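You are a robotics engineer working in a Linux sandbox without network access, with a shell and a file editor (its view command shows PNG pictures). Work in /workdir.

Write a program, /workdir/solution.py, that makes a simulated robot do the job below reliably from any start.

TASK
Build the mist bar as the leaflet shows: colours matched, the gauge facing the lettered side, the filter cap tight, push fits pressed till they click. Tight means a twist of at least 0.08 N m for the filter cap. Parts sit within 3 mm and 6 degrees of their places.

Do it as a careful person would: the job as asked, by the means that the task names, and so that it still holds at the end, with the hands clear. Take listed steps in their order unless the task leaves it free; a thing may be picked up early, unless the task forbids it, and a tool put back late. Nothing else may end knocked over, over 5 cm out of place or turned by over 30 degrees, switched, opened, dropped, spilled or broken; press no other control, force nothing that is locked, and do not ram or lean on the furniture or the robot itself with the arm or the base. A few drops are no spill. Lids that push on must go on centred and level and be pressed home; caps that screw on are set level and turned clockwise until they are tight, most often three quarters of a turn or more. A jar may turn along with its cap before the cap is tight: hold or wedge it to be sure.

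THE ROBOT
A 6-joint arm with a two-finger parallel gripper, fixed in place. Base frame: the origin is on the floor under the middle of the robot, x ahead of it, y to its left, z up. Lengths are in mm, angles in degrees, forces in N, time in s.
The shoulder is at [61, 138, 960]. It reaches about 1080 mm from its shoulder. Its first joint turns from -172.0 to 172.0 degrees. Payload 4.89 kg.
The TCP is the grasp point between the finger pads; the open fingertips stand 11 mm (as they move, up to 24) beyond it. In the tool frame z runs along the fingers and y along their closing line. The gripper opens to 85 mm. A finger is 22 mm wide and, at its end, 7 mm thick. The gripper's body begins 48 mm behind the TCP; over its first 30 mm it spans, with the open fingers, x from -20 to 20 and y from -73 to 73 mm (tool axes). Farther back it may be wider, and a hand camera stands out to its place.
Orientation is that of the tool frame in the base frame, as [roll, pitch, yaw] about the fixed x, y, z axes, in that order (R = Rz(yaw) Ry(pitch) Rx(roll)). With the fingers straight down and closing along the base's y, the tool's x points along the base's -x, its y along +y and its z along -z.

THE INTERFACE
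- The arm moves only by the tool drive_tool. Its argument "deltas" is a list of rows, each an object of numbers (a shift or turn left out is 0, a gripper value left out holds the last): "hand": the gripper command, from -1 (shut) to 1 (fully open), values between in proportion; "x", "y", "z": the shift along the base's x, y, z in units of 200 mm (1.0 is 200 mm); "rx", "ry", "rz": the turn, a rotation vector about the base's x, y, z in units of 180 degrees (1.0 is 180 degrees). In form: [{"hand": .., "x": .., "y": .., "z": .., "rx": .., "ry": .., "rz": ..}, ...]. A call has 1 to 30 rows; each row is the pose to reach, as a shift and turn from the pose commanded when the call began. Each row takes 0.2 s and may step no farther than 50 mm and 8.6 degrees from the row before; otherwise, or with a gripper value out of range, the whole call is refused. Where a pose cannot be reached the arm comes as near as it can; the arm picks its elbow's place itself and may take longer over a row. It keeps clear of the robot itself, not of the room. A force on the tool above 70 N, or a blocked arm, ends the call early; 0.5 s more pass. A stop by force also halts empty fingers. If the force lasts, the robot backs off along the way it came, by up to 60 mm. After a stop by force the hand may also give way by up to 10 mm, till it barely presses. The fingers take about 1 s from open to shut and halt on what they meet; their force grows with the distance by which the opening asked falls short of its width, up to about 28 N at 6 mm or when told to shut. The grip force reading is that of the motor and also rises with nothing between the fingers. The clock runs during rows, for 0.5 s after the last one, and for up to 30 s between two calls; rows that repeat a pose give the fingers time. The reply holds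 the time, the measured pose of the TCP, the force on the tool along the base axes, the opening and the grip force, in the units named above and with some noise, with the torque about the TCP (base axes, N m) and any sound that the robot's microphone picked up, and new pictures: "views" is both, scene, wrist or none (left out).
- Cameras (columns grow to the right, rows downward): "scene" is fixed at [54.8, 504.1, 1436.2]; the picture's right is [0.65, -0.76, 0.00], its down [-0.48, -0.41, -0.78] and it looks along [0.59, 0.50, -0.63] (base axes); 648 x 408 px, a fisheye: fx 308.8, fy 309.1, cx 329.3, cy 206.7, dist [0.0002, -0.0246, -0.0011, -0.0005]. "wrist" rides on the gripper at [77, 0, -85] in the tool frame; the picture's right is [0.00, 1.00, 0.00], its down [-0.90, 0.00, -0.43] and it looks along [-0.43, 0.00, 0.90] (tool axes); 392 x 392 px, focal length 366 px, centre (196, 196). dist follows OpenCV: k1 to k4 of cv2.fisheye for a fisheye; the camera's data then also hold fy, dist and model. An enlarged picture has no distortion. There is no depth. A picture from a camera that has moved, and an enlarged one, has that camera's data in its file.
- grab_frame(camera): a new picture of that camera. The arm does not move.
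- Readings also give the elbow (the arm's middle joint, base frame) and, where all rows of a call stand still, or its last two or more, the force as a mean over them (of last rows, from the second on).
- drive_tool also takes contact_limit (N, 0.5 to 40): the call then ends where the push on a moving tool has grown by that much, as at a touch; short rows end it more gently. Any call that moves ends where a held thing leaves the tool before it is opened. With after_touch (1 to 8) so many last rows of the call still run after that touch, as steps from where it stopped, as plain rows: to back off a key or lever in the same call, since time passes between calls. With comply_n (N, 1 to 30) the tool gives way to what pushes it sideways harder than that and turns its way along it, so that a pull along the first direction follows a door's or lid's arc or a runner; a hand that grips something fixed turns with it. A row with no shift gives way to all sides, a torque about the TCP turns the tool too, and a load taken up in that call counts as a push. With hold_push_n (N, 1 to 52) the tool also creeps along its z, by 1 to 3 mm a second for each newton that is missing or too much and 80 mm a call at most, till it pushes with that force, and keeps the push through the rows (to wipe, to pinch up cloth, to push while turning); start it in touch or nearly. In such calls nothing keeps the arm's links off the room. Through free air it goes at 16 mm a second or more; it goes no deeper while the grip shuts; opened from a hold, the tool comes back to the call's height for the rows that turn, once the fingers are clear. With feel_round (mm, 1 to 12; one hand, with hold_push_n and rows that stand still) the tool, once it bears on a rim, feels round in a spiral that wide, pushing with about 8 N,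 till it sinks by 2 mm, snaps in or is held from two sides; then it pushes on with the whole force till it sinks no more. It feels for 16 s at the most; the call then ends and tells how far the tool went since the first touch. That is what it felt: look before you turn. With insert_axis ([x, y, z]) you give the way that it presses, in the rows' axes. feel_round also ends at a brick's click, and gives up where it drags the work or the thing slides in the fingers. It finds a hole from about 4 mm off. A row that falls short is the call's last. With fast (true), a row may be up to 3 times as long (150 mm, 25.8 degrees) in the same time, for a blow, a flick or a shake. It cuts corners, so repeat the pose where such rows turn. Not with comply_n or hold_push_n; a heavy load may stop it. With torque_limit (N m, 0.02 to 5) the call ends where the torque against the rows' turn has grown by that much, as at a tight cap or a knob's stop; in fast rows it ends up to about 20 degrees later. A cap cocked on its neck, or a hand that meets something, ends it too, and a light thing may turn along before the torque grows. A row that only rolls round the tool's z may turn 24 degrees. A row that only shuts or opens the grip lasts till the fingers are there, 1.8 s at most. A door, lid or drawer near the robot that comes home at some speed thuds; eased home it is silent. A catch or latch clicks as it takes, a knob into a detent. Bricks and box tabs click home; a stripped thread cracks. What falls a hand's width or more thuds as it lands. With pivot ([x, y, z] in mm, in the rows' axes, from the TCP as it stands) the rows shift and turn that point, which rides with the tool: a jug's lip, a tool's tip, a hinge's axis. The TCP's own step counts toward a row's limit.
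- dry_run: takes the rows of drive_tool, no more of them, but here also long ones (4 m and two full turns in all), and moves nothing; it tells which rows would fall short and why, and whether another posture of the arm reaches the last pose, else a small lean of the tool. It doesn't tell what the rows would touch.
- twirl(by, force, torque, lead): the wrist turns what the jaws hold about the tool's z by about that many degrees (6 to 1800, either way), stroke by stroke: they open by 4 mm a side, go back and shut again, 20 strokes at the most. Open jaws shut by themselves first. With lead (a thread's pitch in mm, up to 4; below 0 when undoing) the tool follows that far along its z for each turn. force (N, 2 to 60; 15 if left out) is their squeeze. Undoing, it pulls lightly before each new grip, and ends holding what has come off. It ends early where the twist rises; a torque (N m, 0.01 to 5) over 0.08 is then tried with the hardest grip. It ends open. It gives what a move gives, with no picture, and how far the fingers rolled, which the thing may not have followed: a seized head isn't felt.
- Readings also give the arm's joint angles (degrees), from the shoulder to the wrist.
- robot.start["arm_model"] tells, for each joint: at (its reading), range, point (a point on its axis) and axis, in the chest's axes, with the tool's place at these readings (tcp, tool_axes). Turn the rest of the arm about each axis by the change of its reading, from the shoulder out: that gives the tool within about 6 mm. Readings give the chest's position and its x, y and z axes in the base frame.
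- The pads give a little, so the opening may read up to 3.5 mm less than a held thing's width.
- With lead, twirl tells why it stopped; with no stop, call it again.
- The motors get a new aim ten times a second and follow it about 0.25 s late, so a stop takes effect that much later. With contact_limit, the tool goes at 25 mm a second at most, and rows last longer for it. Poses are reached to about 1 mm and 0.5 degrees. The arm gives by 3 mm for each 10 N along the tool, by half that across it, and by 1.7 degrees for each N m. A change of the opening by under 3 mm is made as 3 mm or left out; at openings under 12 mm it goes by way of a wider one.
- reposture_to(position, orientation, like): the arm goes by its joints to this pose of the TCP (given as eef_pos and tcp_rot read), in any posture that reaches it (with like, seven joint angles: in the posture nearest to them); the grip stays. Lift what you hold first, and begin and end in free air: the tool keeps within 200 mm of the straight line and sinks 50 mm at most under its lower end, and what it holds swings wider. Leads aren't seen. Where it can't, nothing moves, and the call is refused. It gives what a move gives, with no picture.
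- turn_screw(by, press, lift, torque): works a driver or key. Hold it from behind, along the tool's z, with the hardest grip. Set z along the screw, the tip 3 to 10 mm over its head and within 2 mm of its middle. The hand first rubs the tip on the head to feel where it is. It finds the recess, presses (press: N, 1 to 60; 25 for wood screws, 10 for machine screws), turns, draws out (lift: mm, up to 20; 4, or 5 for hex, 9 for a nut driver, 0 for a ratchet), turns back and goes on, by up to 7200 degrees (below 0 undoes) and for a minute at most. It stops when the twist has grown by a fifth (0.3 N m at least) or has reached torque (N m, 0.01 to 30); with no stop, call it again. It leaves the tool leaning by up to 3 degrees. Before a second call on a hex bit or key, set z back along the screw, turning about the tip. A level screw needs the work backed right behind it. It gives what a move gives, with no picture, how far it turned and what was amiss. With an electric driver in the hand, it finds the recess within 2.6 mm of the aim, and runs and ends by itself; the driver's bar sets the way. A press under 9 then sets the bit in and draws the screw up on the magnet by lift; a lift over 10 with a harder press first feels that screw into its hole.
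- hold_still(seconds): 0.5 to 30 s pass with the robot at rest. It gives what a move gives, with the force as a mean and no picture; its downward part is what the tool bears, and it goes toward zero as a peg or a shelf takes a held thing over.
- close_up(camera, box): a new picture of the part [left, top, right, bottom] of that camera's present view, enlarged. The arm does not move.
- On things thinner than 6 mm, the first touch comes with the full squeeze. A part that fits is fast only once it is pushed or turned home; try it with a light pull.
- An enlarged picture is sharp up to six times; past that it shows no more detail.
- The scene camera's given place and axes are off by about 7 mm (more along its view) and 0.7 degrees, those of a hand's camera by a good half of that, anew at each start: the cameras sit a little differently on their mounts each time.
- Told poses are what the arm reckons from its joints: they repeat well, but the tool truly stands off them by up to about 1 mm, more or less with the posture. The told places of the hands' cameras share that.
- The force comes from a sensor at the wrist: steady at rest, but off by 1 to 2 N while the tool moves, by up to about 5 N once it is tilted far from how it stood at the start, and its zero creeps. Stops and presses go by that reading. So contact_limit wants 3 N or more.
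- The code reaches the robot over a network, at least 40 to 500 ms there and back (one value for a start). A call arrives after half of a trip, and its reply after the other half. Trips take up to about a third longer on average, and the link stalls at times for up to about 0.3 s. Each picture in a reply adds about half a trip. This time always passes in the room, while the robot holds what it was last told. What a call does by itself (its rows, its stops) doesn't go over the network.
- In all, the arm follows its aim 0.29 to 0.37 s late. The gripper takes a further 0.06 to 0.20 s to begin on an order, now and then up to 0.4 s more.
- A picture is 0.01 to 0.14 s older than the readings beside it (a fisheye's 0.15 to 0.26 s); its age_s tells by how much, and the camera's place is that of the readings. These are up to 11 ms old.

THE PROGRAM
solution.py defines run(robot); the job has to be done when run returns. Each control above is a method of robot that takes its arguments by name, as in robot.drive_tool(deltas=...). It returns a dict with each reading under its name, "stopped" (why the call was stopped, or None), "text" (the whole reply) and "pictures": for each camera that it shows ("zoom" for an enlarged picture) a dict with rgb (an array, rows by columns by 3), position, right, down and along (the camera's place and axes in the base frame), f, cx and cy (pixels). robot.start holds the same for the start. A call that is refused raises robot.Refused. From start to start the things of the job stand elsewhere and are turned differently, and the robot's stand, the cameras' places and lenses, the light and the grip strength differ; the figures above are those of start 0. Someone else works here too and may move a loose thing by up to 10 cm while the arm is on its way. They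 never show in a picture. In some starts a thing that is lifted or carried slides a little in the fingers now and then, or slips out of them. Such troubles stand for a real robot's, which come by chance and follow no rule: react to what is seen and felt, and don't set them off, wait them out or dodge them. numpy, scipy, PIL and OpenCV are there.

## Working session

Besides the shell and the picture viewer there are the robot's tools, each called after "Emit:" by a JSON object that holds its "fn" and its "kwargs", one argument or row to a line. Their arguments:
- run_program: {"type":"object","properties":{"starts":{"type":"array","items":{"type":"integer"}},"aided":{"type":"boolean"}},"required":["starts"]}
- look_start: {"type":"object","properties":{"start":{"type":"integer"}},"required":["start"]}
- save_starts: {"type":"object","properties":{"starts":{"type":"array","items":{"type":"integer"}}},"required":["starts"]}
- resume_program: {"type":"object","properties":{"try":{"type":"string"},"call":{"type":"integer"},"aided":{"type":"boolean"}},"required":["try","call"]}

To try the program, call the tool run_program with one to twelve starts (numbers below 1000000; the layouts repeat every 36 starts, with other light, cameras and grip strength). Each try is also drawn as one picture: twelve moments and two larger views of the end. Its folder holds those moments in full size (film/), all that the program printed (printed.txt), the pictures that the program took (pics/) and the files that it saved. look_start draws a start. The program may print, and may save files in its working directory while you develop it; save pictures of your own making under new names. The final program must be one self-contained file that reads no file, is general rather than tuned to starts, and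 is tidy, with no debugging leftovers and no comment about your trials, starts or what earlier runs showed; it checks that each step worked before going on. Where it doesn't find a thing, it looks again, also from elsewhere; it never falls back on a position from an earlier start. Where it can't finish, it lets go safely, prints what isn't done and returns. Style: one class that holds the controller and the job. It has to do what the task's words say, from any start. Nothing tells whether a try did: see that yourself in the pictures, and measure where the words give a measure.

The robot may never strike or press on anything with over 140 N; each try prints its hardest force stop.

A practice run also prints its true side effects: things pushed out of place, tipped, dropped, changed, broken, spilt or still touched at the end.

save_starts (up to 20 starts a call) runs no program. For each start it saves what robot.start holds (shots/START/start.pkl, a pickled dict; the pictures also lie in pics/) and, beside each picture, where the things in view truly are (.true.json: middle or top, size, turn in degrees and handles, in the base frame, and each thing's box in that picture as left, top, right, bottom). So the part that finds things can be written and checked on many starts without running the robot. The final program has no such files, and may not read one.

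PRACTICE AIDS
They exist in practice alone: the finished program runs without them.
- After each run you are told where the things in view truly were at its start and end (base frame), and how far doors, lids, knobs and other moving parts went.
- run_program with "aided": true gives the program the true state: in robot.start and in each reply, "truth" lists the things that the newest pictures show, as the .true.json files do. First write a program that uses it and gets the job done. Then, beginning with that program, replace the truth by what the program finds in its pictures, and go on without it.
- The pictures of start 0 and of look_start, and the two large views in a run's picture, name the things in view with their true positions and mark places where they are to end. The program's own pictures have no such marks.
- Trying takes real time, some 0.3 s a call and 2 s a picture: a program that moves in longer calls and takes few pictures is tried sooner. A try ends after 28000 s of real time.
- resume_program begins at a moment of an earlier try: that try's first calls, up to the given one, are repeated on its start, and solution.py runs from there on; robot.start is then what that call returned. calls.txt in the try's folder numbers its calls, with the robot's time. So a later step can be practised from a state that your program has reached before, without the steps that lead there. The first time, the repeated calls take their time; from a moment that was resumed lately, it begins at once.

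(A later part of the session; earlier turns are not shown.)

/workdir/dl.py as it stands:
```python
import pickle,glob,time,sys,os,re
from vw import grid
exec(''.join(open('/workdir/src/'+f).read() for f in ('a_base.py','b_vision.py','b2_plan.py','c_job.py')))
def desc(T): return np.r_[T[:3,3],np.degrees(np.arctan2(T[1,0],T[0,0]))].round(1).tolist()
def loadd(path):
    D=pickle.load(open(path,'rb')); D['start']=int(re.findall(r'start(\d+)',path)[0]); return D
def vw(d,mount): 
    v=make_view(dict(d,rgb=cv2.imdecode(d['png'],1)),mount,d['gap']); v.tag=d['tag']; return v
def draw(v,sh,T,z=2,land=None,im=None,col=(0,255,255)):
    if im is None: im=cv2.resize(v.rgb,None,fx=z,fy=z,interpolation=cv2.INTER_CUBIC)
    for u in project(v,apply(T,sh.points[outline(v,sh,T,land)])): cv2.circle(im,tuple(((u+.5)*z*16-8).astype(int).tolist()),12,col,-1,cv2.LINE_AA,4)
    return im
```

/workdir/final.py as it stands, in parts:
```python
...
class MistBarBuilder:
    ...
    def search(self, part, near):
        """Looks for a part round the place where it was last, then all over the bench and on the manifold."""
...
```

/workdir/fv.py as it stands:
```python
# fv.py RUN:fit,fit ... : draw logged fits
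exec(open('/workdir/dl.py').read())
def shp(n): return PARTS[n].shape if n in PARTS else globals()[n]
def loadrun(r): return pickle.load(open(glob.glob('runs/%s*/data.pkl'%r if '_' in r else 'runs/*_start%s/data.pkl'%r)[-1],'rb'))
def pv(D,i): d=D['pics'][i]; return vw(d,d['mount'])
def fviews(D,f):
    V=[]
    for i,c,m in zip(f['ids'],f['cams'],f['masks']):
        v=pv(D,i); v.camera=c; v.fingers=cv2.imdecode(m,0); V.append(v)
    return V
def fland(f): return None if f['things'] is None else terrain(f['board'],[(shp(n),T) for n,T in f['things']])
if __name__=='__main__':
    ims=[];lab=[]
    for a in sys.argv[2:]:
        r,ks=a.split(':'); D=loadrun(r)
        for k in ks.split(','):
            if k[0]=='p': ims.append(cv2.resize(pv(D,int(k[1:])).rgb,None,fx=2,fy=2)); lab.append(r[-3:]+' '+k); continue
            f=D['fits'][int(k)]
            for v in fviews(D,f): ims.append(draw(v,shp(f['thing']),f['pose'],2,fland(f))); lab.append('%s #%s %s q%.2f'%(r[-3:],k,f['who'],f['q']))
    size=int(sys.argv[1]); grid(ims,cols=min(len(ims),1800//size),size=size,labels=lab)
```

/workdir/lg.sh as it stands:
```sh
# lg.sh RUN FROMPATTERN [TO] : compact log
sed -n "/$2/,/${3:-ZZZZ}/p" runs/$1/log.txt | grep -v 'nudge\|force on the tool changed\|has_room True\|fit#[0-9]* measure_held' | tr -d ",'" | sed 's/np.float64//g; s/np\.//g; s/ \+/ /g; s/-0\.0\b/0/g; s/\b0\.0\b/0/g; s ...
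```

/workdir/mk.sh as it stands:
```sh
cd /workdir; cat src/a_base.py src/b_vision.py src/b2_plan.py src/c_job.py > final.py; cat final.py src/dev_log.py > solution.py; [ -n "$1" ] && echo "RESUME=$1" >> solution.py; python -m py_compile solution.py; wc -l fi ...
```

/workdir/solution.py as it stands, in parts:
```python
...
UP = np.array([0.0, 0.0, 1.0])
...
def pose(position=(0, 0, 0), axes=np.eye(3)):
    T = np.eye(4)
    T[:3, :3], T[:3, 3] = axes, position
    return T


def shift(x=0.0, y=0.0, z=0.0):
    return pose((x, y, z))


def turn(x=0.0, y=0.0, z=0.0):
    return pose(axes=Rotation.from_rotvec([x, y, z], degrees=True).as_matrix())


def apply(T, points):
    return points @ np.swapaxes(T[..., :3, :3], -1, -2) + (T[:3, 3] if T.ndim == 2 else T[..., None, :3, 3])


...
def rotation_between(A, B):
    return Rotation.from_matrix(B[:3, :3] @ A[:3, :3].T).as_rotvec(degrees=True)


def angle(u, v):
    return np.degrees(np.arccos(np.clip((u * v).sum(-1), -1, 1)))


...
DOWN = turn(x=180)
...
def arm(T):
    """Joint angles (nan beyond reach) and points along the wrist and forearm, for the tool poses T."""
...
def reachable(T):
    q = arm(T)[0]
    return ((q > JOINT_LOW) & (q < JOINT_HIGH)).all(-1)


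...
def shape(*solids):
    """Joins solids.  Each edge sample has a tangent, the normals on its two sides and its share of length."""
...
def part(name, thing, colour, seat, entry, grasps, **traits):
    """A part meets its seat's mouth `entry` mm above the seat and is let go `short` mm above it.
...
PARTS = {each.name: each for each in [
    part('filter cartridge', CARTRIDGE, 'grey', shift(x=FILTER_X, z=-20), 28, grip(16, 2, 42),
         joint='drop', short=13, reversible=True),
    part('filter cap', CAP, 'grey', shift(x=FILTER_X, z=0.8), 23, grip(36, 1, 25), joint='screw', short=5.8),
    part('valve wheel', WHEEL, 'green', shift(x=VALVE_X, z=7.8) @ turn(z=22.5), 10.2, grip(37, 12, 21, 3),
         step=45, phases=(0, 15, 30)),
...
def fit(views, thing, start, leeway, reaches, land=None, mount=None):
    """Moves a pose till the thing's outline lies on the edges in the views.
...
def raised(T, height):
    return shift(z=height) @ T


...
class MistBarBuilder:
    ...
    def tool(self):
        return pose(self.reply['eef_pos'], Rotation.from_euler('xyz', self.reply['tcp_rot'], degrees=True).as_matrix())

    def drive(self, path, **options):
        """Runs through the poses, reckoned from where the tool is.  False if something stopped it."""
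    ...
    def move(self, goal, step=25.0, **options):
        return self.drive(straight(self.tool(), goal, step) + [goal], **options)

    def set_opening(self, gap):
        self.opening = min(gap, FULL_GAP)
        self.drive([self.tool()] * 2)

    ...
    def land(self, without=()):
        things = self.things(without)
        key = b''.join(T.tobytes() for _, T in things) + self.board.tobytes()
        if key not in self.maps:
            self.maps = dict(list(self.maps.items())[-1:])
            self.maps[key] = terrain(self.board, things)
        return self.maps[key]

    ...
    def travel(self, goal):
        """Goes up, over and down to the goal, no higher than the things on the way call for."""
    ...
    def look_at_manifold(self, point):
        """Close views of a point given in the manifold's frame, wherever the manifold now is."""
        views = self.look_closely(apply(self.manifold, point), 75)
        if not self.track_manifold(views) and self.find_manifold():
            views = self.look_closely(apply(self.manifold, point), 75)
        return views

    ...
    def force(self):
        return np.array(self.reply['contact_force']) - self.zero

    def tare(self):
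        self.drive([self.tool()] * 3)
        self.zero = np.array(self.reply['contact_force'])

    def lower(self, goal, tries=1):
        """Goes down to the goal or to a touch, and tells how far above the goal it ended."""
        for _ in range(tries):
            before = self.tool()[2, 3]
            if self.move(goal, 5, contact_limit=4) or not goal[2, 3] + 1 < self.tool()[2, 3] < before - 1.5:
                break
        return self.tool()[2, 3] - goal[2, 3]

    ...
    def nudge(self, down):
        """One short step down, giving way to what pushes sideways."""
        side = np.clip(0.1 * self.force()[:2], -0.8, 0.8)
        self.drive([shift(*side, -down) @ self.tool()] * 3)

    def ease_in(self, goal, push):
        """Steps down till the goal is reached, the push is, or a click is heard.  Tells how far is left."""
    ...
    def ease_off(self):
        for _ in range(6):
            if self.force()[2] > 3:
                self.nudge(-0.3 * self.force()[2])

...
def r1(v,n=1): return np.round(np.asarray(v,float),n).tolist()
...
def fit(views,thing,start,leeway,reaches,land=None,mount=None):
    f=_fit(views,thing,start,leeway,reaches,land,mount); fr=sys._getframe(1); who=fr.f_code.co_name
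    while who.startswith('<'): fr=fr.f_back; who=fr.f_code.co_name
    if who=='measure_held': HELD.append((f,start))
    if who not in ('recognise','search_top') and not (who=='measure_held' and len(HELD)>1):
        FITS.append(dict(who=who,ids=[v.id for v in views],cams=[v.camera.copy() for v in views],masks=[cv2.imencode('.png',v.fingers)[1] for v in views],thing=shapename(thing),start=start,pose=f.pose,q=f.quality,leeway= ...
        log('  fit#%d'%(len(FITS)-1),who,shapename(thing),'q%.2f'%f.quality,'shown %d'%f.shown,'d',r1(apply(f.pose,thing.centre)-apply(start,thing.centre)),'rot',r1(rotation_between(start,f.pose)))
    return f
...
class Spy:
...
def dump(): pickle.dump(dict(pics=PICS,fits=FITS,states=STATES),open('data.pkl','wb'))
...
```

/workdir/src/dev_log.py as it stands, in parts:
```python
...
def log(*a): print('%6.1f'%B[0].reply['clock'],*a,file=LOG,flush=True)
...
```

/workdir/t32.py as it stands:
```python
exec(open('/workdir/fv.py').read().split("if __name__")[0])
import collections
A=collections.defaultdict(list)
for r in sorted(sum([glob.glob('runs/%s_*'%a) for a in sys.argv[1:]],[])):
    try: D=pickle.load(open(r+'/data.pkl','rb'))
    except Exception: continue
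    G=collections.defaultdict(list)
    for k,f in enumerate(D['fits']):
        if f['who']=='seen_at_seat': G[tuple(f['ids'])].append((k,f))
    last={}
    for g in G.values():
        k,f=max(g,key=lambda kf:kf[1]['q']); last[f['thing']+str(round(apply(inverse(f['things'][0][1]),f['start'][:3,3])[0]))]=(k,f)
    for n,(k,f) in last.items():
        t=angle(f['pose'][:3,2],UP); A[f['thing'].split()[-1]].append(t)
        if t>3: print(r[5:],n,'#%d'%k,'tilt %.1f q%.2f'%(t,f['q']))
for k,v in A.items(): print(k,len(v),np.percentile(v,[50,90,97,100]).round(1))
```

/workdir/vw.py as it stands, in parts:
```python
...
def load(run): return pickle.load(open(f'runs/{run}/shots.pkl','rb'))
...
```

View /workdir/tmp/a.png

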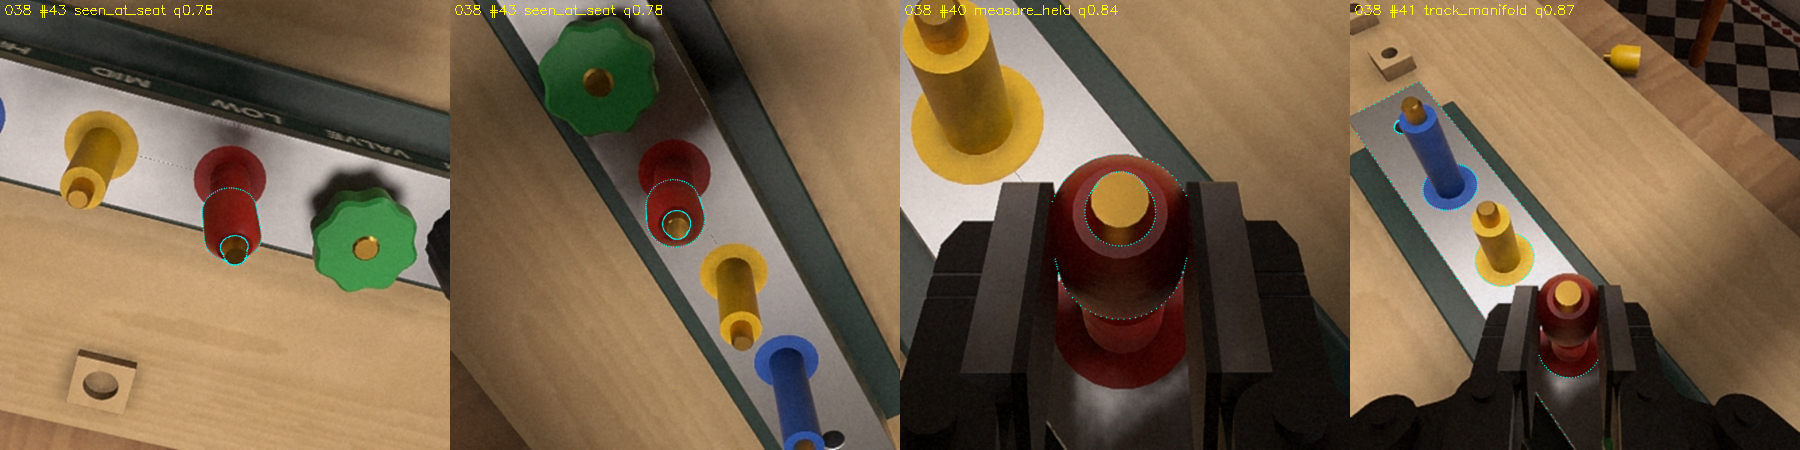

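```bash
cd /workdir; cat > t33.py <<'E'
import glob,re,sys,numpy as np
rows=[]
for f in sorted(sum([glob.glob('runs/%s_*/log.txt'%a) for a in sys.argv[1:]],[])):
    L=open(f).read().splitlines()
    for c in ('red','yellow','blue'):
        idx=[i for i,l in enumerate(L) if '] plan %s nozzle'%c in l and l.endswith('final')]
        if not idx: continue
        seg=[]
        for l in L[idx[-1]:]:
            seg.append(l)
            if '] add ' in l: break
        T='\n'.join(seg)
        fits=[(float(q),np.array(eval(r))) for q,r in re.findall(r'seen_at_seat red nozzle q([\d.]+) shown \d+ d \[.*?\] rot (\[.*?\])',T)]
        if not fits: continue
        q,r=max(fits,key=lambda a:a[0]); tilt=np.hypot(r[0],r[1])
        feel=re.findall(r'first touch: (\[.*?\])',T); F=[eval(x) for x in re.findall(r"nudge .*'F', (\[.*?\])",T)]
        low=re.findall(r"\] lower \(([-\d.]+)",T); ease=re.findall(r'ease_in ([-\d.]+)',T)
        snapl=[l for l in seg if 'snap' in l]; k=int(np.argmax([x[2] for x in F])) if F else 0
        held=re.findall(r"measure_held .*'tip', (\[.*?\]), 'rot', (\[.*?\])",T)
        rows.append((tilt,'%s %s tilt%.1f q%.2f %s low%s ease%s feel%s infeel%d Fmax%s held%s'%(f[5:8]+f[14:-8],c[0],tilt,q,re.search(r'tilt (\d+>\d+)',seg[0])[1],low[-1],','.join(ease),feel,any('sank' in l or 'felt' in l or 'first touch' in l for l in snapl),F[k] if F else '',held[-1])))
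rows.sort(key=lambda r:-r[0])
for t,s in rows[:22]+rows[-14:]: print(s.replace(' ','_',0).replace(', ',',').replace("'",''))
print(len(rows),'feel',sum('feel[]' not in s for _,s in rows),'mean tilt feel %.1f nofeel %.1f'%(np.mean([t for t,s in rows if 'feel[]' not in s]),np.mean([t for t,s in rows if 'feel[]' in s])))
E
python t33.py 019 020 021 025 | cut -c1-220
```

```text
0253038 r tilt9.7 q0.78 37>52 low6.4 ease4.5,-0.2,4.8 feel[[-0.6,3.3,-4.5]] infeel1 Fmax[-1.4,-0.4,9.2] held([-0.7,-0.6,0.7],[-0.1,-0.2,-0.1])
020243 r tilt6.5 q0.77 37>52 low8.1 ease5.1,0.6,5.6 feel[[1.3,-0.9,-4.7]] infeel1 Fmax[-0.4,-0.9,8.8] held([-0.4,0.3,0.2],[-0.3,0.1,-0.4])
019227 b tilt6.0 q0.68 45>44 low7.2 ease2.7,4.0 feel[] infeel0 Fmax[-0.4,-0.1,12.7] held([-0.8,-0.8,-1.7],[0.6,0.3,0.5])
021251 y tilt5.6 q0.64 30>60 low6.1 ease5.5,0.2,5.2 feel[[1.3,1.0,-5.1]] infeel1 Fmax[-0.6,0.0,8.8] held([-0.2,0.4,0.6],[-0.5,-1.5,0.8])
021258 b tilt5.2 q0.74 30>60 low10.4 ease10.1,1.1,6.1 feel[[-0.4,3.3,-5.7]] infeel0 Fmax[-0.5,-0.3,13.3] held([-3.1,0.5,2.2],[-0.0,-3.2,0.0])
0253046 y tilt5.1 q0.64 51>38 low5.4 ease5.4,-0.2,4.8 feel[[1.3,-3.6,-2.3]] infeel0 Fmax[-1.1,-2.0,12.4] held([0.0,0.4,0.1],[-0.4,-0.1,0.3])
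019232 y tilt4.8 q0.73 29>59 low9.8 ease9.4,1.0,6.0 feel[[2.1,2.5,-5.3]] infeel0 Fmax[0.1,-0.2,10.1] held([-2.5,-0.1,3.0],[0.2,-2.8,-0.4])
021249 r tilt4.8 q0.58 30>60 low9.6 ease9.4,1.2,6.2 feel[[1.1,-1.5,-4.9]] infeel0 Fmax[0.0,-1.6,12.2] held([-1.8,0.4,1.1],[-0.5,-2.6,0.8])
019225 b tilt4.2 q0.73 45>44 low7.3 ease4.7,-0.6,4.4 feel[[-1.5,-0.9,-1.9]] infeel0 Fmax[-2.0,-2.3,12.4] held([-0.2,-0.1,1.0],[-0.1,-0.1,-0.1])
021249 y tilt4.0 q0.69 51>38 low5.9 ease4.7,-1.0,4.0 feel[[-1.5,0.6,-2.0]] infeel0 Fmax[-1.6,-1.5,12.2] held([-1.3,1.2,0.8],[0.2,-1.7,0.2])
021252 r tilt4.0 q0.73 45>45 low7.7 ease5.2,-0.1,4.9 feel[[1.8,1.9,-1.9]] infeel0 Fmax[1.3,0.8,10.4] held([-0.3,0.3,-0.3],[-0.1,-0.1,-0.1])
020240 b tilt3.5 q0.75 44>45 low6.1 ease5.3,-0.0,5.0 feel[[-0.1,-1.2,-1.3]] infeel0 Fmax[-0.6,0.4,12.0] held([-0.3,0.3,-1.5],[0.1,2.0,-0.2])
019232 r tilt3.3 q0.76 37>51 low5.9 ease4.4,4.8 feel[] infeel0 Fmax[0.0,-0.6,11.1] held([0.1,0.0,0.4],[0.6,-0.2,-0.7])
019234 b tilt3.2 q0.64 38>52 low6.1 ease5.3,-0.6,4.4 feel[[-0.7,0.4,-1.9]] infeel0 Fmax[-0.6,0.2,13.0] held([0.3,0.7,0.7],[-0.0,0.6,0.0])
021253 y tilt3.1 q0.61 37>52 low6.7 ease5.9,0.2,5.2 feel[[1.4,1.1,-2.2]] infeel0 Fmax[-0.3,-0.6,12.3] held([-0.0,0.8,-0.2],[0.1,0.4,-0.2])
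019231 b tilt2.9 q0.77 30>60 low9.9 ease9.5,0.9,5.9 feel[[2.2,2.2,-4.7]] infeel0 Fmax[-0.4,0.0,12.5] held([-3.2,-0.5,2.8],[0.2,-3.8,-0.4])
020239 y tilt2.7 q0.70 29>60 low9.6 ease9.4,0.4,5.4 feel[[2.8,3.3,-5.1]] infeel0 Fmax[-0.8,1.1,12.6] held([-2.4,0.6,1.9],[-0.4,-3.9,0.7])
020239 r tilt2.6 q0.76 30>59 low5.4 ease4.6,-0.3,4.7 feel[[-0.3,0.1,-5.0]] infeel1 Fmax[-2.5,-2.1,9.8] held([-0.4,0.3,0.6],[0.0,-0.2,-0.0])
020237 b tilt2.6 q0.74 29>60 low10.1 ease9.6,0.6,5.6 feel[[3.2,1.4,-4.8]] infeel0 Fmax[-0.9,-0.3,12.8] held([-2.4,0.7,2.4],[-0.2,-2.6,0.5])
019228 b tilt2.6 q0.72 51>38 low7.0 ease5.4,-0.5,4.5 feel[[-0.4,-1.8,-1.9]] infeel0 Fmax[-1.3,-0.5,13.8] held([-0.1,0.2,0.0],[-1.0,2.3,0.8])
020237 r tilt2.5 q0.74 51>38 low8.2 ease5.5,-0.0,5.0 feel[[0.3,-1.8,-1.2]] infeel0 Fmax[-2.2,-2.0,13.7] held([0.4,0.2,0.3],[0.5,2.7,-0.4])
019233 b tilt2.5 q0.75 52>37 low7.2 ease4.9,-0.7,4.3 feel[[0.6,0.6,-1.3]] infeel0 Fmax[-1.9,-1.3,13.3] held([-0.4,1.1,0.4],[-0.1,-1.2,-0.0])
020247 r tilt0.5 q0.65 51>38 low7.0 ease4.6,-0.2,4.8 feel[[1.1,2.4,-0.3]] infeel0 Fmax[-2.3,-0.6,12.6] held([-1.0,-0.1,-0.1],[-0.1,-0.2,0.1])
020244 b tilt0.5 q0.65 44>44 low5.0 ease4.2,4.8 feel[] infeel0 Fmax[-1.1,-2.0,12.2] held([-0.2,-0.3,0.1],[-0.0,-0.5,-0.0])
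021255 b tilt0.5 q0.77 51>38 low6.1 ease5.6,-0.5,4.5 feel[[-1.2,-1.6,-1.4]] infeel0 Fmax[-0.8,-1.7,13.8] held([-0.5,0.7,-0.5],[-0.1,-0.2,0.1])
021277 b tilt0.5 q0.76 51>38 low5.8 ease5.4,-0.4,4.6 feel[[0.2,-0.5,-1.5]] infeel0 Fmax[-1.8,-0.2,11.5] held([0.5,0.2,0.0],[-0.1,-0.2,0.1])
0253032 r tilt0.5 q0.64 52>38 low6.2 ease4.5,-0.5,4.5 feel[[-0.1,-0.8,-0.8]] infeel0 Fmax[-2.5,-1.0,13.9] held([-0.1,-0.5,-0.4],[-0.4,-0.8,0.3])
0253026 r tilt0.4 q0.73 51>38 low6.5 ease5.3,-0.4,4.6 feel[[-0.3,0.0,-1.3]] infeel0 Fmax[0.0,-0.5,14.0] held([-1.0,1.1,-0.0],[-0.7,-0.5,0.6])
019232 b tilt0.4 q0.75 60>30 low8.3 ease4.6,-0.6,4.4 feel[[-0.6,-1.3,-0.7]] infeel0 Fmax[-2.6,-1.1,13.5] held([0.5,-0.0,-0.3],[0.4,0.9,-0.3])
019235 b tilt0.4 q0.73 51>38 low6.1 ease5.2,-0.6,4.4 feel[[-0.2,-0.7,-1.6]] infeel0 Fmax[-1.3,-1.6,11.9] held([-0.5,0.6,-0.4],[-0.2,0.0,0.1])
0253054 y tilt0.3 q0.74 29>60 low9.1 ease5.3,0.5,5.5 feel[[-0.2,0.1,-0.5]] infeel0 Fmax[-0.2,0.0,10.9] held([-1.1,-0.7,0.6],[-0.2,-1.7,0.4])
019229 r tilt0.3 q0.65 30>60 low9.6 ease9.4,0.1,5.1 feel[[0.8,2.1,-5.2]] infeel0 Fmax[-1.0,0.4,13.0] held([-1.6,-0.9,1.6],[0.5,-2.1,-0.9])
020242 b tilt0.3 q0.76 45>44 low7.6 ease4.2,4.4 feel[] infeel0 Fmax[0.0,-1.0,13.7] held([0.5,-0.3,-0.8],[-0.0,-0.2,-0.0])
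019231 y tilt0.2 q0.78 37>52 low6.3 ease3.9,4.7 feel[] infeel0 Fmax[-0.1,0.3,10.5] held([-0.0,-0.4,-0.6],[-0.4,-0.6,0.5])
0253046 r tilt0.1 q0.68 51>38 low4.7 ease4.4,5.1 feel[] infeel0 Fmax[-1.6,-1.7,12.0] held([-0.1,0.1,-0.1],[-0.2,-0.0,0.1])
021252 y tilt0.1 q0.67 44>45 low8.4 ease5.0,0.0,5.0 feel[[0.2,1.6,-0.4]] infeel0 Fmax[-0.9,-0.1,12.8] held([-0.2,-0.4,-0.0],[-0.4,0.3,0.4])
114 feel 84 mean tilt feel 1.8 nofeel 1.1
```

```bash
cd /workdir && sh lg.sh 023_start2051 'FAULT' | cut -c1-170 | head -70; grep -n 'nudge' runs/025_start3026/log.txt | tr -d ",'" | sed -n 1,200p | awk '{print}' | sed 's/np.float64//g; s/ \+/ /g' | cut -c1-90 | sed -n 40,75p
```

```text
 265.4 FAULT gauge askew 0
 265.4 [92] plan gauge tilt 45>45 w40 cost1.8/13.3 open 5656 port
 284.5 fit#3 pick gauge q0.86 s199 d [0.1 -0.3 -0.1] rot [0 0 0.1]
 287.8 [96] lower (-0.1 F [0.3 1.3 0.4] gap 56.2)
 291.8 [98] pick gauge True
 298.0 [100] measure_held (True_ #4 q0 0.86 best [2] [(0.92)] tip [-0.5 0.6 1.0] rot [0.3 -0.1 0])
 298.0 fit#5 track_manifold q0.83 s338 d [0.4 0.3 0] rot [0 0 0]
 303.0 [104] lower (9.0 F [0.2 0.1 0.1] gap 39.9)
 309.6 [109] ease_in 0
 309.6 [109] insert gauge True
 309.6 [109] fit_in gauge True
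 312.8 [111] carry gauge (True left at [125.2 0.3 20.9])
 312.8 [111] carry gauge (True array([761.06856097 302.27449093 790.77983564]))
 312.8 [111] plan gauge tilt 0>0 w18 cost1.4/5.4 open 3434 final
 319.8 fit#6 pick gauge q0.84 s146 d [0.4 -0.2 0] rot [0 0 0.4]
 323.9 [115] lower (1.0 F [-0.7 -0.5 1.4] gap 34.6)
 327.9 [117] pick gauge True
 334.0 [119] measure_held (True_ #7 q0 0.65 best [0] [(0.65)] tip [0.2 0.2 -0.1] rot [-0.6 0.4 0])
 334.0 fit#8 track_manifold q0.84 s355 d [-0.4 -0.5 -0.1] rot [0 0 0.1]
 339.6 [123] lower (1.0 F [-0.3 0.7 1.1] gap 17.9)
 343.6 [126] ease_in 0.9
 347.5 call 130 drive_tool heard: snap F [-2.8 -0.3 19.8] gap 17.9
 348.8 [130] ease_in 4.9
 351.6 [132] insert gauge True
 351.6 [132] fit_in gauge True
 355.2 [134] carry gauge (True left at [125.3 0.3 17.5])
 355.2 [134] carry gauge (True array([760.7867961 301.85712105 787.25294242]))
 368.0 fit#9 track_manifold q0.67 s761 d [0.2 0.3 0.1] rot [0 0 -0.1]
 368.0 fit#10 seen_at_seat gauge q0.16 s342 d [1.0 0.3 -2.9] rot [7.3 6.6 -11.8]
 368.0 fit#11 seen_at_seat gauge q0.23 s316 d [2.7 -0.9 -6.2] rot [4.5 10.5 -7.9]
 368.0 fit#12 seen_at_seat gauge q0.20 s337 d [-1.6 -0.6 -2.6] rot [2.3 7.9 20.8]
 368.0 fit#13 seen_at_seat gauge q0.19 s316 d [-0.6 -2.1 -4.1] rot [0.1 1.9 10.1]
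 368.0 fit#14 seen_at_seat gauge q0.79 s348 d [-0.1 0 0.2] rot [-0.1 0.1 24.5]
 368.0 fit#15 seen_at_seat gauge q0.79 s348 d [-0.1 0 0.2] rot [-0.1 0.1 4.6]
 368.0 fit#16 seen_at_seat gauge q0.79 s348 d [-0.1 0 0.2] rot [-0.2 0 -15.4]
 368.0 fit#17 seen_at_seat gauge q0.17 s319 d [0.1 0.5 -3.5] rot [2.2 3.1 -5.4]
 368.0 fit#18 seen_at_seat gauge q0.19 s326 d [-1.0 -1.5 -2.4] rot [3.2 4.7 -8.4]
 368.0 fit#19 seen_at_seat gauge q0.15 s344 d [-1.7 0 -0.2] rot [6.4 8.5 -14.9]
 368.0 fit#20 seen_at_seat gauge q0.13 s364 d [-2.6 2.4 6.3] rot [2.5 8.2 10.0]
 368.0 fit#21 seen_at_seat gauge q0.20 s343 d [-0.9 0.3 -5.2] rot [4.7 0.1 21.0]
 368.0 fit#22 seen_at_seat gauge q0.15 s344 d [-0.9 0.1 -3.8] rot [4.1 -0.7 8.1]
 368.0 fit#23 seen_at_seat gauge q0.79 s348 d [-0.1 0 -5.8] rot [-0.1 0.1 24.5]
 368.0 fit#24 seen_at_seat gauge q0.79 s348 d [-0.1 0 -5.8] rot [-0.2 0 4.6]
 368.0 fit#25 seen_at_seat gauge q0.79 s348 d [-0.1 0 -5.8] rot [-0.2 0 -15.4]
 368.0 fit#26 seen_at_seat gauge q0.12 s343 d [-0.6 0.3 -2.8] rot [-1.9 1.4 -8.3]
 368.0 fit#27 seen_at_seat gauge q0.19 s325 d [-0.6 -0.6 -4.7] rot [3.8 2.7 -4.6]
 368.0 [139] seen_at_seat gauge False
 368.0 [139] plan gauge tilt 0>0 w18 cost1.4/5.5 open 3434 final
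 377.8 fit#28 pick gauge q0.87 s146 d [-0.4 -0.1 0] rot [0 0 -0.1]
 381.9 [143] lower (0.1 F [-0.1 0.6 0.6] gap 33.8)
 387.0 [147] lower (0.2 F [-0.7 -0.1 0.5] gap 17.9)
 390.3 [149] pick gauge False
 403.1 fit#29 track_manifold q0.66 s759 d [0 -0.2 0] rot [0 0 0]
 403.1 fit#30 seen_at_seat gauge q0.14 s335 d [0.9 -0.6 -2.5] rot [3.8 5.7 -14.2]
 403.1 fit#31 seen_at_seat gauge q0.21 s317 d [2.8 -1.0 -6.4] rot [4.8 9.9 -7.7]
 403.1 fit#32 seen_at_seat gauge q0.20 s318 d [-0.8 -1.4 -3.7] rot [-1.1 5.7 23.2]
 403.1 fit#33 seen_at_seat gauge q0.18 s316 d [-0.8 -2.0 -3.1] rot [1.2 1.4 8.9]
 403.1 fit#34 seen_at_seat gauge q0.76 s347 d [-0.1 0 0.3] rot [-0.2 0 24.5]
 403.1 fit#35 seen_at_seat gauge q0.76 s347 d [-0.1 0 0.3] rot [-0.2 0 4.5]
 403.1 fit#36 seen_at_seat gauge q0.76 s347 d [-0.1 0 0.3] rot [-0.2 -0.1 -15.5]
 403.1 fit#37 seen_at_seat gauge q0.16 s331 d [0.2 0.8 -2.5] rot [2.1 2.7 -7.0]
 403.1 fit#38 seen_at_seat gauge q0.16 s324 d [-0.4 -0.8 -0.7] rot [1.5 4.0 -5.5]
 403.1 fit#39 seen_at_seat gauge q0.13 s346 d [-1.8 -0.1 0.4] rot [6.0 8.8 -13.9]
 403.1 fit#40 seen_at_seat gauge q0.13 s357 d [-1.7 2.2 5.6] rot [0.9 6.8 9.2]
 403.1 fit#41 seen_at_seat gauge q0.19 s342 d [-1.0 0.2 -5.0] rot [4.9 -0.1 21.7]
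 403.1 fit#42 seen_at_seat gauge q0.16 s341 d [-0.7 0.4 -4.8] rot [4.1 0.5 5.6]
 403.1 fit#43 seen_at_seat gauge q0.76 s347 d [-0.1 0 -5.7] rot [-0.2 0 24.5]
 403.1 fit#44 seen_at_seat gauge q0.76 s347 d [-0.1 0 -5.7] rot [-0.2 0 4.5]
 403.1 fit#45 seen_at_seat gauge q0.76 s347 d [-0.1 0 -5.7] rot [-0.2 -0.1 -15.5]
 403.1 fit#46 seen_at_seat gauge q0.14 s343 d [-0.7 0.6 -2.1] rot [-1.2 2.6 -10.4]
260: 844.0 [310] nudge (z [528.4 460.0 837.2] F [-0.1 -0.3 3.1])
261: 845.4 [311] nudge (z [528.6 459.9 836.4] F [-0.2 -0.3 6.5])
262: 846.8 [312] nudge (z [528.7 460.1 835.5] F [-0.2 -0.2 8.7])
264: 848.2 [313] nudge (z [528.5 459.9 834.7] F [-0.4 -0.3 11.3])
265: 849.5 [314] nudge (z [528.5 459.9 833.9] F [-0.4 -0.6 13.8])
267: 850.9 [315] nudge (z [528.6 460.0 830.5] F [-0.7 -0.1 9.9])
269: 852.3 [316] nudge (z [528.7 460.1 830.6] F [0.0 0.1 4.7])
270: 853.7 [317] nudge (z [528.7 460.1 830.6] F [-0.1 -0.1 2.4])
303: 929.6 [350] nudge (z [588.9 451.7 847.7] F [0.3 -0.1 4.8])
304: 930.9 [351] nudge (z [588.9 451.8 847.0] F [0.0 -0.3 8.5])
307: 938.6 [353] nudge (z [589.2 452.6 845.4] F [1.1 -1.1 5.4])
308: 940.0 [354] nudge (z [589.1 452.6 845.4] F [1.4 -0.3 10.4])
309: 941.4 [355] nudge (z [589.2 452.6 844.8] F [1.2 -0.5 13.5])
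311: 942.8 [356] nudge (z [589.3 452.5 841.1] F [0.6 -1.2 9.2])
314: 944.2 [357] nudge (z [589.3 452.5 841.2] F [0.3 -1.3 3.1])
315: 945.6 [358] nudge (z [589.3 452.4 841.2] F [0.5 -0.8 0.3])
334: 995.0 [380] nudge (z [626.2 414.7 806.7] F [-0.2 -0.1 5.7])
335: 996.4 [381] nudge (z [626.3 414.8 806.6] F [-0.5 -0.3 10.2])
337: 997.8 [382] nudge (z [626.4 414.9 806.4] F [-0.2 -0.3 12.8])
339: 999.1 [383] nudge (z [626.1 414.8 805.2] F [-0.1 -0.1 14.4])
341:1000.5 [384] nudge (z [626.0 414.8 805.2] F [0.4 0.4 5.5])
342:1001.9 [385] nudge (z [626.0 414.8 805.3] F [0.6 0.7 0.7])
```

```bash
cd /workdir && sh lg.sh 023_start2051 'FAULT' | grep -v 'fit#[0-9]* seen_at_seat' | cut -c1-170 | sed -n 28,80p; cat runs/023_start2051/printed.txt; sed -n '/plan red nozzle.*final/,/insert red nozzle/p' runs/025_start3026/log.txt | grep 'nudge\|lower\|call\|ease' | tr -d ",'" | sed 's/np.float64//g; s/ \+/ /g' | cut -c1-100;  sed -n '/plan red nozzle.*final/,/insert red nozzle/p' runs/025_start3046/log.txt | grep 'nudge\|lower\|call\|ease' | tr -d ",'" | sed 's/np.float64//g; s/ \+/ /g' | cut -c1-100
```

```text
 368.0 fit#9 track_manifold q0.67 s761 d [0.2 0.3 0.1] rot [0 0 -0.1]
 368.0 [139] seen_at_seat gauge False
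 368.0 [139] plan gauge tilt 0>0 w18 cost1.4/5.5 open 3434 final
 377.8 fit#28 pick gauge q0.87 s146 d [-0.4 -0.1 0] rot [0 0 -0.1]
 381.9 [143] lower (0.1 F [-0.1 0.6 0.6] gap 33.8)
 387.0 [147] lower (0.2 F [-0.7 -0.1 0.5] gap 17.9)
 390.3 [149] pick gauge False
 403.1 fit#29 track_manifold q0.66 s759 d [0 -0.2 0] rot [0 0 0]
 403.1 [154] seen_at_seat gauge False
 403.1 [154] plan gauge tilt 0>0 w18 cost1.5/5.7 open 3434 final
 411.9 fit#48 pick gauge q0.87 s146 d [-0.1 0 0] rot [0 0 0.2]
 415.8 [158] lower (0.3 F [-0.2 0.5 0.5] gap 33.8)
 421.1 [162] lower (1.6 F [-0.2 0.4 0.7] gap 17.9)
 424.4 [164] pick gauge False
 437.2 fit#49 track_manifold q0.64 s761 d [-0.2 0.2 -0.2] rot [0 0 -0.1]
 437.2 [169] seen_at_seat gauge False
 437.2 [169] plan gauge tilt 0>0 w18 cost1.4/5.5 open 3434 final
 446.6 fit#68 pick gauge q0.79 s150 d [0 -0.3 0] rot [0 0 0.2]
 450.7 [173] lower (-0.3 F [-0.7 0.4 0.5] gap 33.8)
 454.5 [175] pick gauge True
 457.4 [177] measure_held (True_ #69 q0 0.68 best [1] [(0.71)] tip [0.2 0.4 0.3] rot [-0.2 0.4 -0.2])
 457.4 fit#70 track_manifold q0.84 s319 d [-0.1 -0.1 -0.2] rot [0 0 0.1]
 462.8 [181] lower (1.3 F [-0.5 -0.2 1.0] gap 17.9)
 466.7 [184] ease_in 1.0
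 469.4 call 187 drive_tool heard: snap F [-2.7 -1.0 17.5] gap 17.9
 470.7 [187] ease_in 4.8
 473.4 [189] insert gauge True
 473.4 [189] fit_in gauge True
 476.6 [191] carry gauge (True left at [125.5 -0.3 17.3])
 476.6 [191] carry gauge (True array([760.29464698 301.4311541 787.00981147]))
 490.2 fit#71 track_manifold q0.67 s759 d [0 -0.1 0] rot [0 0 0.1]
 490.2 [196] seen_at_seat gauge True
 490.2 [196] add gauge True
 494.1 end cpu 0
gauge askew True t490
 762.8 [271] lower (-0.6 F [-1.2 -1.8 2.2] gap 35.6)
 777.1 call 279 drive_tool stopped in row 4: the force on the tool changed by as much as was asked; 
 778.5 [279] lower (6.5 F [0.4 -0.4 0.2] gap 19.2)
 779.9 [280] nudge (z [501.1 493.2 823.8] F [0.1 -0.5 3.5])
 781.3 [281] nudge (z [501.0 493.3 823.2] F [-0.5 -1.0 6.7])
 782.7 [282] nudge (z [501.0 493.3 822.7] F [-1.2 -1.0 8.9])
 782.7 [282] ease_in 5.3
 782.7 call 283 drive_tool 34.8 0.0 118.6 185.6 68.1 -32.7]|elbow: [270.0 122.1 1308.9]|joints allow
 790.5 [284] nudge (z [500.9 493.3 821.3] F [-0.3 -0.3 3.7])
 791.8 [285] nudge (z [501.0 493.3 821.2] F [-1.4 -0.9 7.7])
 793.2 [286] nudge (z [501.0 493.2 820.9] F [-2.0 -0.9 11.5])
 794.6 [287] nudge (z [500.7 493.0 820.0] F [0.0 -0.5 14.0])
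 794.6 call 288 drive_tool heard: snap F [-1.4 -1.0 14.0] gap 18.9
 796.0 [288] nudge (z [500.8 493.0 817.0] F [-1.2 -0.1 12.3])
 796.0 [288] ease_in -0.4
 796.0 [288] ease_in 4.6
 797.4 [289] nudge (z [500.7 493.1 817.1] F [2.0 0.5 4.7])
 798.8 [290] nudge (z [500.8 493.1 817.1] F [0.0 0.2 3.0])
 764.4 [273] lower (0.4 F [-0.2 0.5 -2.5] gap 34.7)
 778.5 call 281 drive_tool stopped in row 4: the force on the tool changed by as much as was asked; 
 779.9 [281] lower (4.7 F [0.6 0.6 -1.7] gap 18.8)
 781.3 [282] nudge (z [643.0 422.3 825.0] F [-0.1 0.0 2.5])
 782.6 [283] nudge (z [643.0 422.4 824.9] F [-0.6 -0.7 6.7])
 784.2 [284] nudge (z [643.0 422.5 824.4] F [-1.7 -1.3 9.7])
 784.2 [284] ease_in 4.4
 785.5 [285] nudge (z [643.2 422.3 824.3] F [-1.6 -1.7 12.0])
 785.5 call 286 drive_tool heard: snap F [-0.4 1.1 8.4] gap 18.8
 786.9 [286] nudge (z [642.9 422.4 820.1] F [-0.7 -1.1 8.4])
 786.9 [286] ease_in 5.1
 788.2 [287] nudge (z [642.9 422.4 820.1] F [0.4 -0.1 3.2])
 789.6 [288] nudge (z [642.8 422.2 820.2] F [2.7 2.5 1.2])
```

```bash
cd /workdir && python - <<'E'
import pickle
D=pickle.load(open('runs/025_start3038/data.pkl','rb')); print(list(D['states']),D['pics'][0]['f'])
E
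sh mk.sh && cat >> solution.py <<'E'
def run(robot):
    b=B[0]=MistBarBuilder(Spy(robot))
    b.robot.start=dict(robot.start,pictures={'wrist':dict(f=D0['pics'][0]['f'],cx=196,cy=196,rgb=np.zeros((392,392,3)))})
    vars(b).update(D0['states'][263]); b.robot.n=263; part=PARTS['red nozzle']
    def measure(tag):
        if part.name in b.mounted: b.mounted.remove(part.name)
        views=b.look_at_manifold(apply(part.seat,part.shape.centre)); seat=b.manifold@part.seat
        f=fit(views,part.shape,seat,(1.5,1.5,3,3,3,8),(4,3,2,1.5,1,0.7),b.land()); print(tag,'q%.2f tilt %.1f'%(f.quality,angle(f.pose[:3,2],UP)),r1(apply(f.pose,part.shape.centre)-apply(seat,part.shape.centre)),r1(rotation_between(seat,f.pose))); b.mounted.append(part.name); return f.pose
    try:
        T=measure('start')
        def tools(z):
            t=np.array([b.manifold@part.seat@shift(z=z)@turn(z=s)@DOWN for s in (90,270)]); t=t[reachable(t)]; return t[abs(arm(t)[0][:,5]).argmin()]
        g=tools(26+24); b.opening=0; b.travel(raised(g,25)); b.tare(); b.lower(g); b.clicked=False; b.ease_in(raised(g,-5),22); print('pressed',r1(b.force()),r1(b.tool()[2,3]-g[2,3])); b.ease_off(); b.move(raised(g,30)); T=measure('after press')
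        g=tools(1+24); b.opening=35; b.travel(raised(g,35)); b.tare(); b.lower(g); b.set_opening(0); b.drive([b.tool()]*3); print('gripped',r1(b.force()),b.reply['finger_gap']); b.set_opening(35); b.move(raised(g,40)); T=measure('after grip')
        b.opening=35; b.travel(raised(g,35)); b.tare(); b.lower(g); b.set_opening(0); b.clicked=False; b.ease_in(raised(g,-5),15); print('gripped+pressed',r1(b.force())); b.ease_off(); b.set_opening(35); b.move(raised(g,40)); T=measure('after grip+press')
        b.opening=35; b.travel(raised(g,35)); b.tare(); b.lower(g); b.set_opening(0)
        for k in range(12): b.nudge(-1.5); print('pull',r1(b.force()),r1(b.tool()[2,3]-g[2,3]),b.reply['finger_gap'])
    except Exception: traceback.print_exc()
    dump()
D0=pickle.load(open('/workdir/runs/025_start3038/data.pkl','rb'))
E
```

```text
[90, 104, 109, 123, 135, 159, 164, 185, 190, 210, 215, 235, 240, 258, 263, 276, 300, 305, 329, 334, 347, 369, 374] 366.2
1504 final.py
```

Emit:
{"fn": "resume_program", "kwargs": {
  "try": "025_start3038",
  "call": 263
}}

```text
start 3038: the program ran to its end; ended at 865 s after 63 calls; force stops 0; side effects: mister red nozzle is still touched; picture: runs/026_start3038/film.png
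truly, at the start (base frame, mm): mist bar manifold middle [578.0, 518.0, 760.0], turned -45.0 degrees; filter cartridge middle [259.0, 660.0, 754.0], turned 156.0 degrees; riser pipe middle [713.0, 288.0, 739.0], turned -170.0 degrees; mist nozzle middle [825.0, 342.0, 741.0], turned -102.0 degrees; riser pipe middle [759.0, 301.0, 763.0], turned -45.0 degrees; mist nozzle middle [554.0, 311.0, 729.0], turned 0.0 degrees; riser pipe middle [801.0, 259.0, 769.0], turned -45.0 degrees; mist nozzle middle [749.0, 220.0, 741.0], turned -125.0 degrees; filter cap middle [274.0, 579.0, 735.0], turned 106.0 degrees; valve wheel middle [570.0, 684.0, 743.0], turned 126.0 degrees; pressure gauge middle [356.0, 512.0, 737.0], turned 40.0 degrees; mist bar board middle [589.0, 521.0, 732.0], turned -45.0 degrees
truly, at the end (base frame, mm): mist bar manifold middle [577.0, 518.0, 760.0], turned -45.0 degrees; riser pipe middle [563.0, 532.0, 782.0], turned -96.0 degrees; mist nozzle middle [563.0, 532.0, 829.0], turned 91.0 degrees; riser pipe middle [599.0, 497.0, 788.0], turned -30.0 degrees; riser pipe middle [635.0, 462.0, 794.0], turned -36.0 degrees; filter cap middle [492.0, 602.0, 786.0], turned 91.0 degrees; valve wheel middle [528.0, 567.0, 789.0], turned 45.0 degrees; pressure gauge middle [356.0, 511.0, 736.0], turned 41.0 degrees; mist bar board middle [589.0, 521.0, 732.0], turned -45.0 degrees; mist bar leaflet middle [863.0, 841.0, 853.0], turned -57.0 degrees
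start q0.79 tilt 9.9 [0.1, 1.8, 1.1] [-9.9, 0.4, -3.9]
pressed [-0.4, -0.4, 0.2] 1.8
after press q0.78 tilt 9.5 [0.1, 1.8, 1.2] [-9.5, 0.9, -1.5]
gripped [0.0, -0.1, 1.0] 18.9
after grip q0.69 tilt 6.1 [0.5, 1.1, 1.3] [-4.4, 4.3, 2.9]
gripped+pressed [-2.0, -1.1, 15.3]
after grip+press q0.75 tilt 4.5 [0.4, 0.7, 0.6] [-3.5, 2.9, 3.0]
pull [-0.3, 0.0, -2.8] 0.2 18.9
pull [-0.4, -0.1, -8.2] 0.4 18.9
pull [-0.4, -0.1, -8.0] 1.9 18.9
pull [-0.7, -0.6, 1.8] 7.0 18.9
pull [0.1, -0.1, -0.2] 7.6 18.9
pull [-0.1, -0.3, -0.1] 8.8 18.9
pull [-0.6, -0.1, -0.6] 10.7 18.9
pull [-0.5, 0.0, -0.5] 11.6 18.9
pull [-0.4, -0.3, -0.6] 13.7 18.9
pull [-0.2, -0.2, -0.6] 14.9 18.9
pull [-0.3, 0.2, -0.5] 16.7 18.9
pull [-0.3, 0.0, -0.1] 17.7 18.9
```

```bash
cd /workdir; cat > t34.py <<'E'
import glob,re,sys,numpy as np,collections
A=collections.defaultdict(list); H=[]
for f in sorted(sum([glob.glob('runs/%s_*/log.txt'%a) for a in sys.argv[1:]],[])):
    part=None; first=False
    for l in open(f):
        m=re.search(r'\] plan (.*?) tilt (\d+)>(\d+).* (final|port|halt)',l)
        if m: part=m[1].split()[-1]+(' port' if m[4]=='port' else ''); tl=int(m[3]); kind=m[4]; first=True; held=None
        m=re.search(r"measure_held .*'#(\d+)', 'q0 ([\d.]+)', 'best', (\[.*?\]), (.*?), 'tip', (\[.*?\]), 'rot', (\[.*?\])",l)
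        if m: held=(m[1],m[2],re.sub('np.float64|[\\[\\]()]','',m[4]),eval(m[5]),eval(m[6]))
        m=re.search(r'\] ease_in ([-\d.]+)',l)
        if m and first:
            A[part].append(float(m[1])); first=False
            if part=='nozzle' and tl>55: H.append((f[5:-8],held,float(m[1])))
for k,v in A.items(): print(k,np.sort(v).round(0).astype(int).tolist())
for h in H: print(h)
E
python t34.py 019 020 021 025 | cut -c1-400
```

```text
cartridge [-1, -1, -1, -1, -1, -1, -1, 0, 0, 0, 0, 0, 0, 0, 0, 0, 0, 0, 0, 0, 0, 0, 0, 0, 0, 0, 0, 0, 0, 0, 0, 0, 0, 0, 0, 0, 0, 0, 14]
cap [-1, -1, -1, -1, -1, -1, -1, -1, -1, -1, -1, -1, -1, -1, -1, 0, 0, 0, 0, 0, 0, 0, 0, 0, 0, 0, 0, 0, 0, 0, 0, 0, 0, 0, 0, 0, 0, 0]
wheel [1, 1, 1, 1, 1, 1, 1, 1, 1, 1, 1, 1, 1, 1, 1, 1, 1, 1, 1, 1, 1, 1, 1, 1, 2, 2, 2, 2, 2, 2, 2, 2, 2, 2, 2, 2, 2, 2]
riser [0, 0, 0, 0, 0, 0, 0, 0, 1, 1, 1, 1, 1, 1, 1, 1, 1, 1, 1, 1, 1, 1, 1, 1, 1, 1, 1, 1, 1, 1, 1, 1, 1, 1, 1, 1, 1, 1, 1, 1, 1, 1, 1, 1, 1, 1, 1, 1, 1, 1, 1, 1, 1, 1, 1, 1, 1, 1, 1, 1, 1, 1, 1, 1, 1, 1, 1, 1, 1, 1, 1, 1, 1, 1, 1, 1, 1, 1, 1, 1, 1, 1, 1, 2, 2, 2, 2, 2, 2, 2, 2, 2, 2, 2, 2, 2, 2, 2, 2, 2, 2, 2, 2, 2, 2, 2, 2, 2, 2, 2, 2, 12, 13, 13]
nozzle [3, 3, 3, 4, 4, 4, 4, 4, 4, 4, 4, 4, 4, 4, 4, 4, 4, 4, 4, 4, 4, 4, 4, 4, 4, 4, 4, 4, 4, 4, 4, 4, 4, 4, 4, 5, 5, 5, 5, 5, 5, 5, 5, 5, 5, 5, 5, 5, 5, 5, 5, 5, 5, 5, 5, 5, 5, 5, 5, 5, 5, 5, 5, 5, 5, 5, 5, 5, 5, 5, 5, 5, 5, 5, 5, 5, 5, 5, 5, 5, 5, 5, 5, 5, 5, 5, 5, 5, 5, 5, 5, 5, 6, 6, 6, 6, 6, 6, 6, 6, 6, 6, 6, 6, 6, 6, 9, 9, 9, 9, 10, 10, 10, 10]
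gauge [0, 0, 1, 1, 1, 1, 1, 1, 1, 1, 1, 1, 1, 1, 1, 1, 1, 1, 1, 1, 1, 1, 1, 1, 1, 1, 1, 1, 1, 1, 1, 1, 1, 2, 2, 13, 13, 14]
gauge port [-1, -1, -1, 0, 0, 0, 0, 0, 0, 0, 0, 0, 0, 0, 0, 0, 10, 10, 11]
('019_start229', ('51', '0.65', '0.88', [-1.6, -0.9, 1.6], [0.5, -2.1, -0.9]), 9.4)
('019_start231', ('58', '0.68', '0.81', [-3.2, -0.5, 2.8], [0.2, -3.8, -0.4]), 9.5)
('019_start232', ('50', '0.69', '0.85', [-2.5, -0.1, 3.0], [0.2, -2.8, -0.4]), 9.4)
('019_start234', ('43', '0.66', '0.82', [-3.3, 0.8, 3.6], [-0.2, -2.2, 0.4]), 9.6)
('019_start235', ('41', '0.76', '0.76', [-0.4, 0.0, -0.2], [0.0, -0.0, -0.0]), 4.9)
('020_start237', ('58', '0.59', '0.85', [-2.4, 0.7, 2.4], [-0.2, -2.6, 0.5]), 9.6)
('020_start239', ('41', '0.84', '0.86', [-0.4, 0.3, 0.6], [0.0, -0.2, -0.0]), 4.6)
('020_start239', ('47', '0.73', '0.83', [-2.4, 0.6, 1.9], [-0.4, -3.9, 0.7]), 9.4)
('021_start249', ('42', '0.73', '0.85', [-1.8, 0.4, 1.1], [-0.5, -2.6, 0.8]), 9.4)
('021_start250', ('41', '0.89', '0.89', [0.2, -0.3, 0.0], [0.1, -0.1, 0.2]), 3.4)
('021_start251', ('51', '0.91', '0.93', [-0.2, 0.4, 0.6], [-0.5, -1.5, 0.8]), 5.5)
('021_start251', ('59', '0.81', '0.88', [-0.2, -0.2, 1.2], [-0.2, 0.4, -0.4]), 4.6)
('021_start258', ('58', '0.61', '0.8', [-3.1, 0.5, 2.2], [-0.0, -3.2, 0.0]), 10.1)
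('025_start3034', ('49', '0.80', '0.8', [-0.3, 0.5, 0.1], [-0.2, -0.1, 0.4]), 4.8)
('025_start3046', ('57', '0.85', '0.85', [-0.3, 0.2, -0.2], [-0.0, -0.2, -0.0]), 5.1)
('025_start3054', ('42', '0.78', '0.84', [0.1, -1.1, 0.1], [0.2, -1.3, -0.3]), 5.9)
('025_start3054', ('48', '0.76', '0.9', [-1.1, -0.7, 0.6], [-0.2, -1.7, 0.4]), 5.3)
('025_start3054', ('54', '0.77', '0.86', [0.4, -0.5, -1.1], [-0.1, -1.1, 0.1]), 5.5)
```

```bash
cd /workdir && cat heldv.py | head -20; python fv.py 450 019_start231:58,59 020_start237:58,59 021_start258:58,59 021_start251:51,52
```

```text
# heldv.py SIZE RUN:fit,... : nominal (start) pose in magenta and the fit in cyan
exec(open('/workdir/fv.py').read().split("if __name__")[0])
ims=[];lab=[]
for a in sys.argv[2:]:
    r,ks=a.split(':'); D=loadrun(r)
    for k in ks.split(','):
        f=D['fits'][int(k)]
        v=fviews(D,f)[0]; im=draw(v,shp(f['thing']),f['start'],2,None,None,(255,0,255))
        ims.append(im); lab.append('%s #%s %s q%.2f'%(r[-3:],k,f['who'],f['q']))
size=int(sys.argv[1]); grid(ims,cols=min(len(ims),1800//size),size=size,labels=lab)
```

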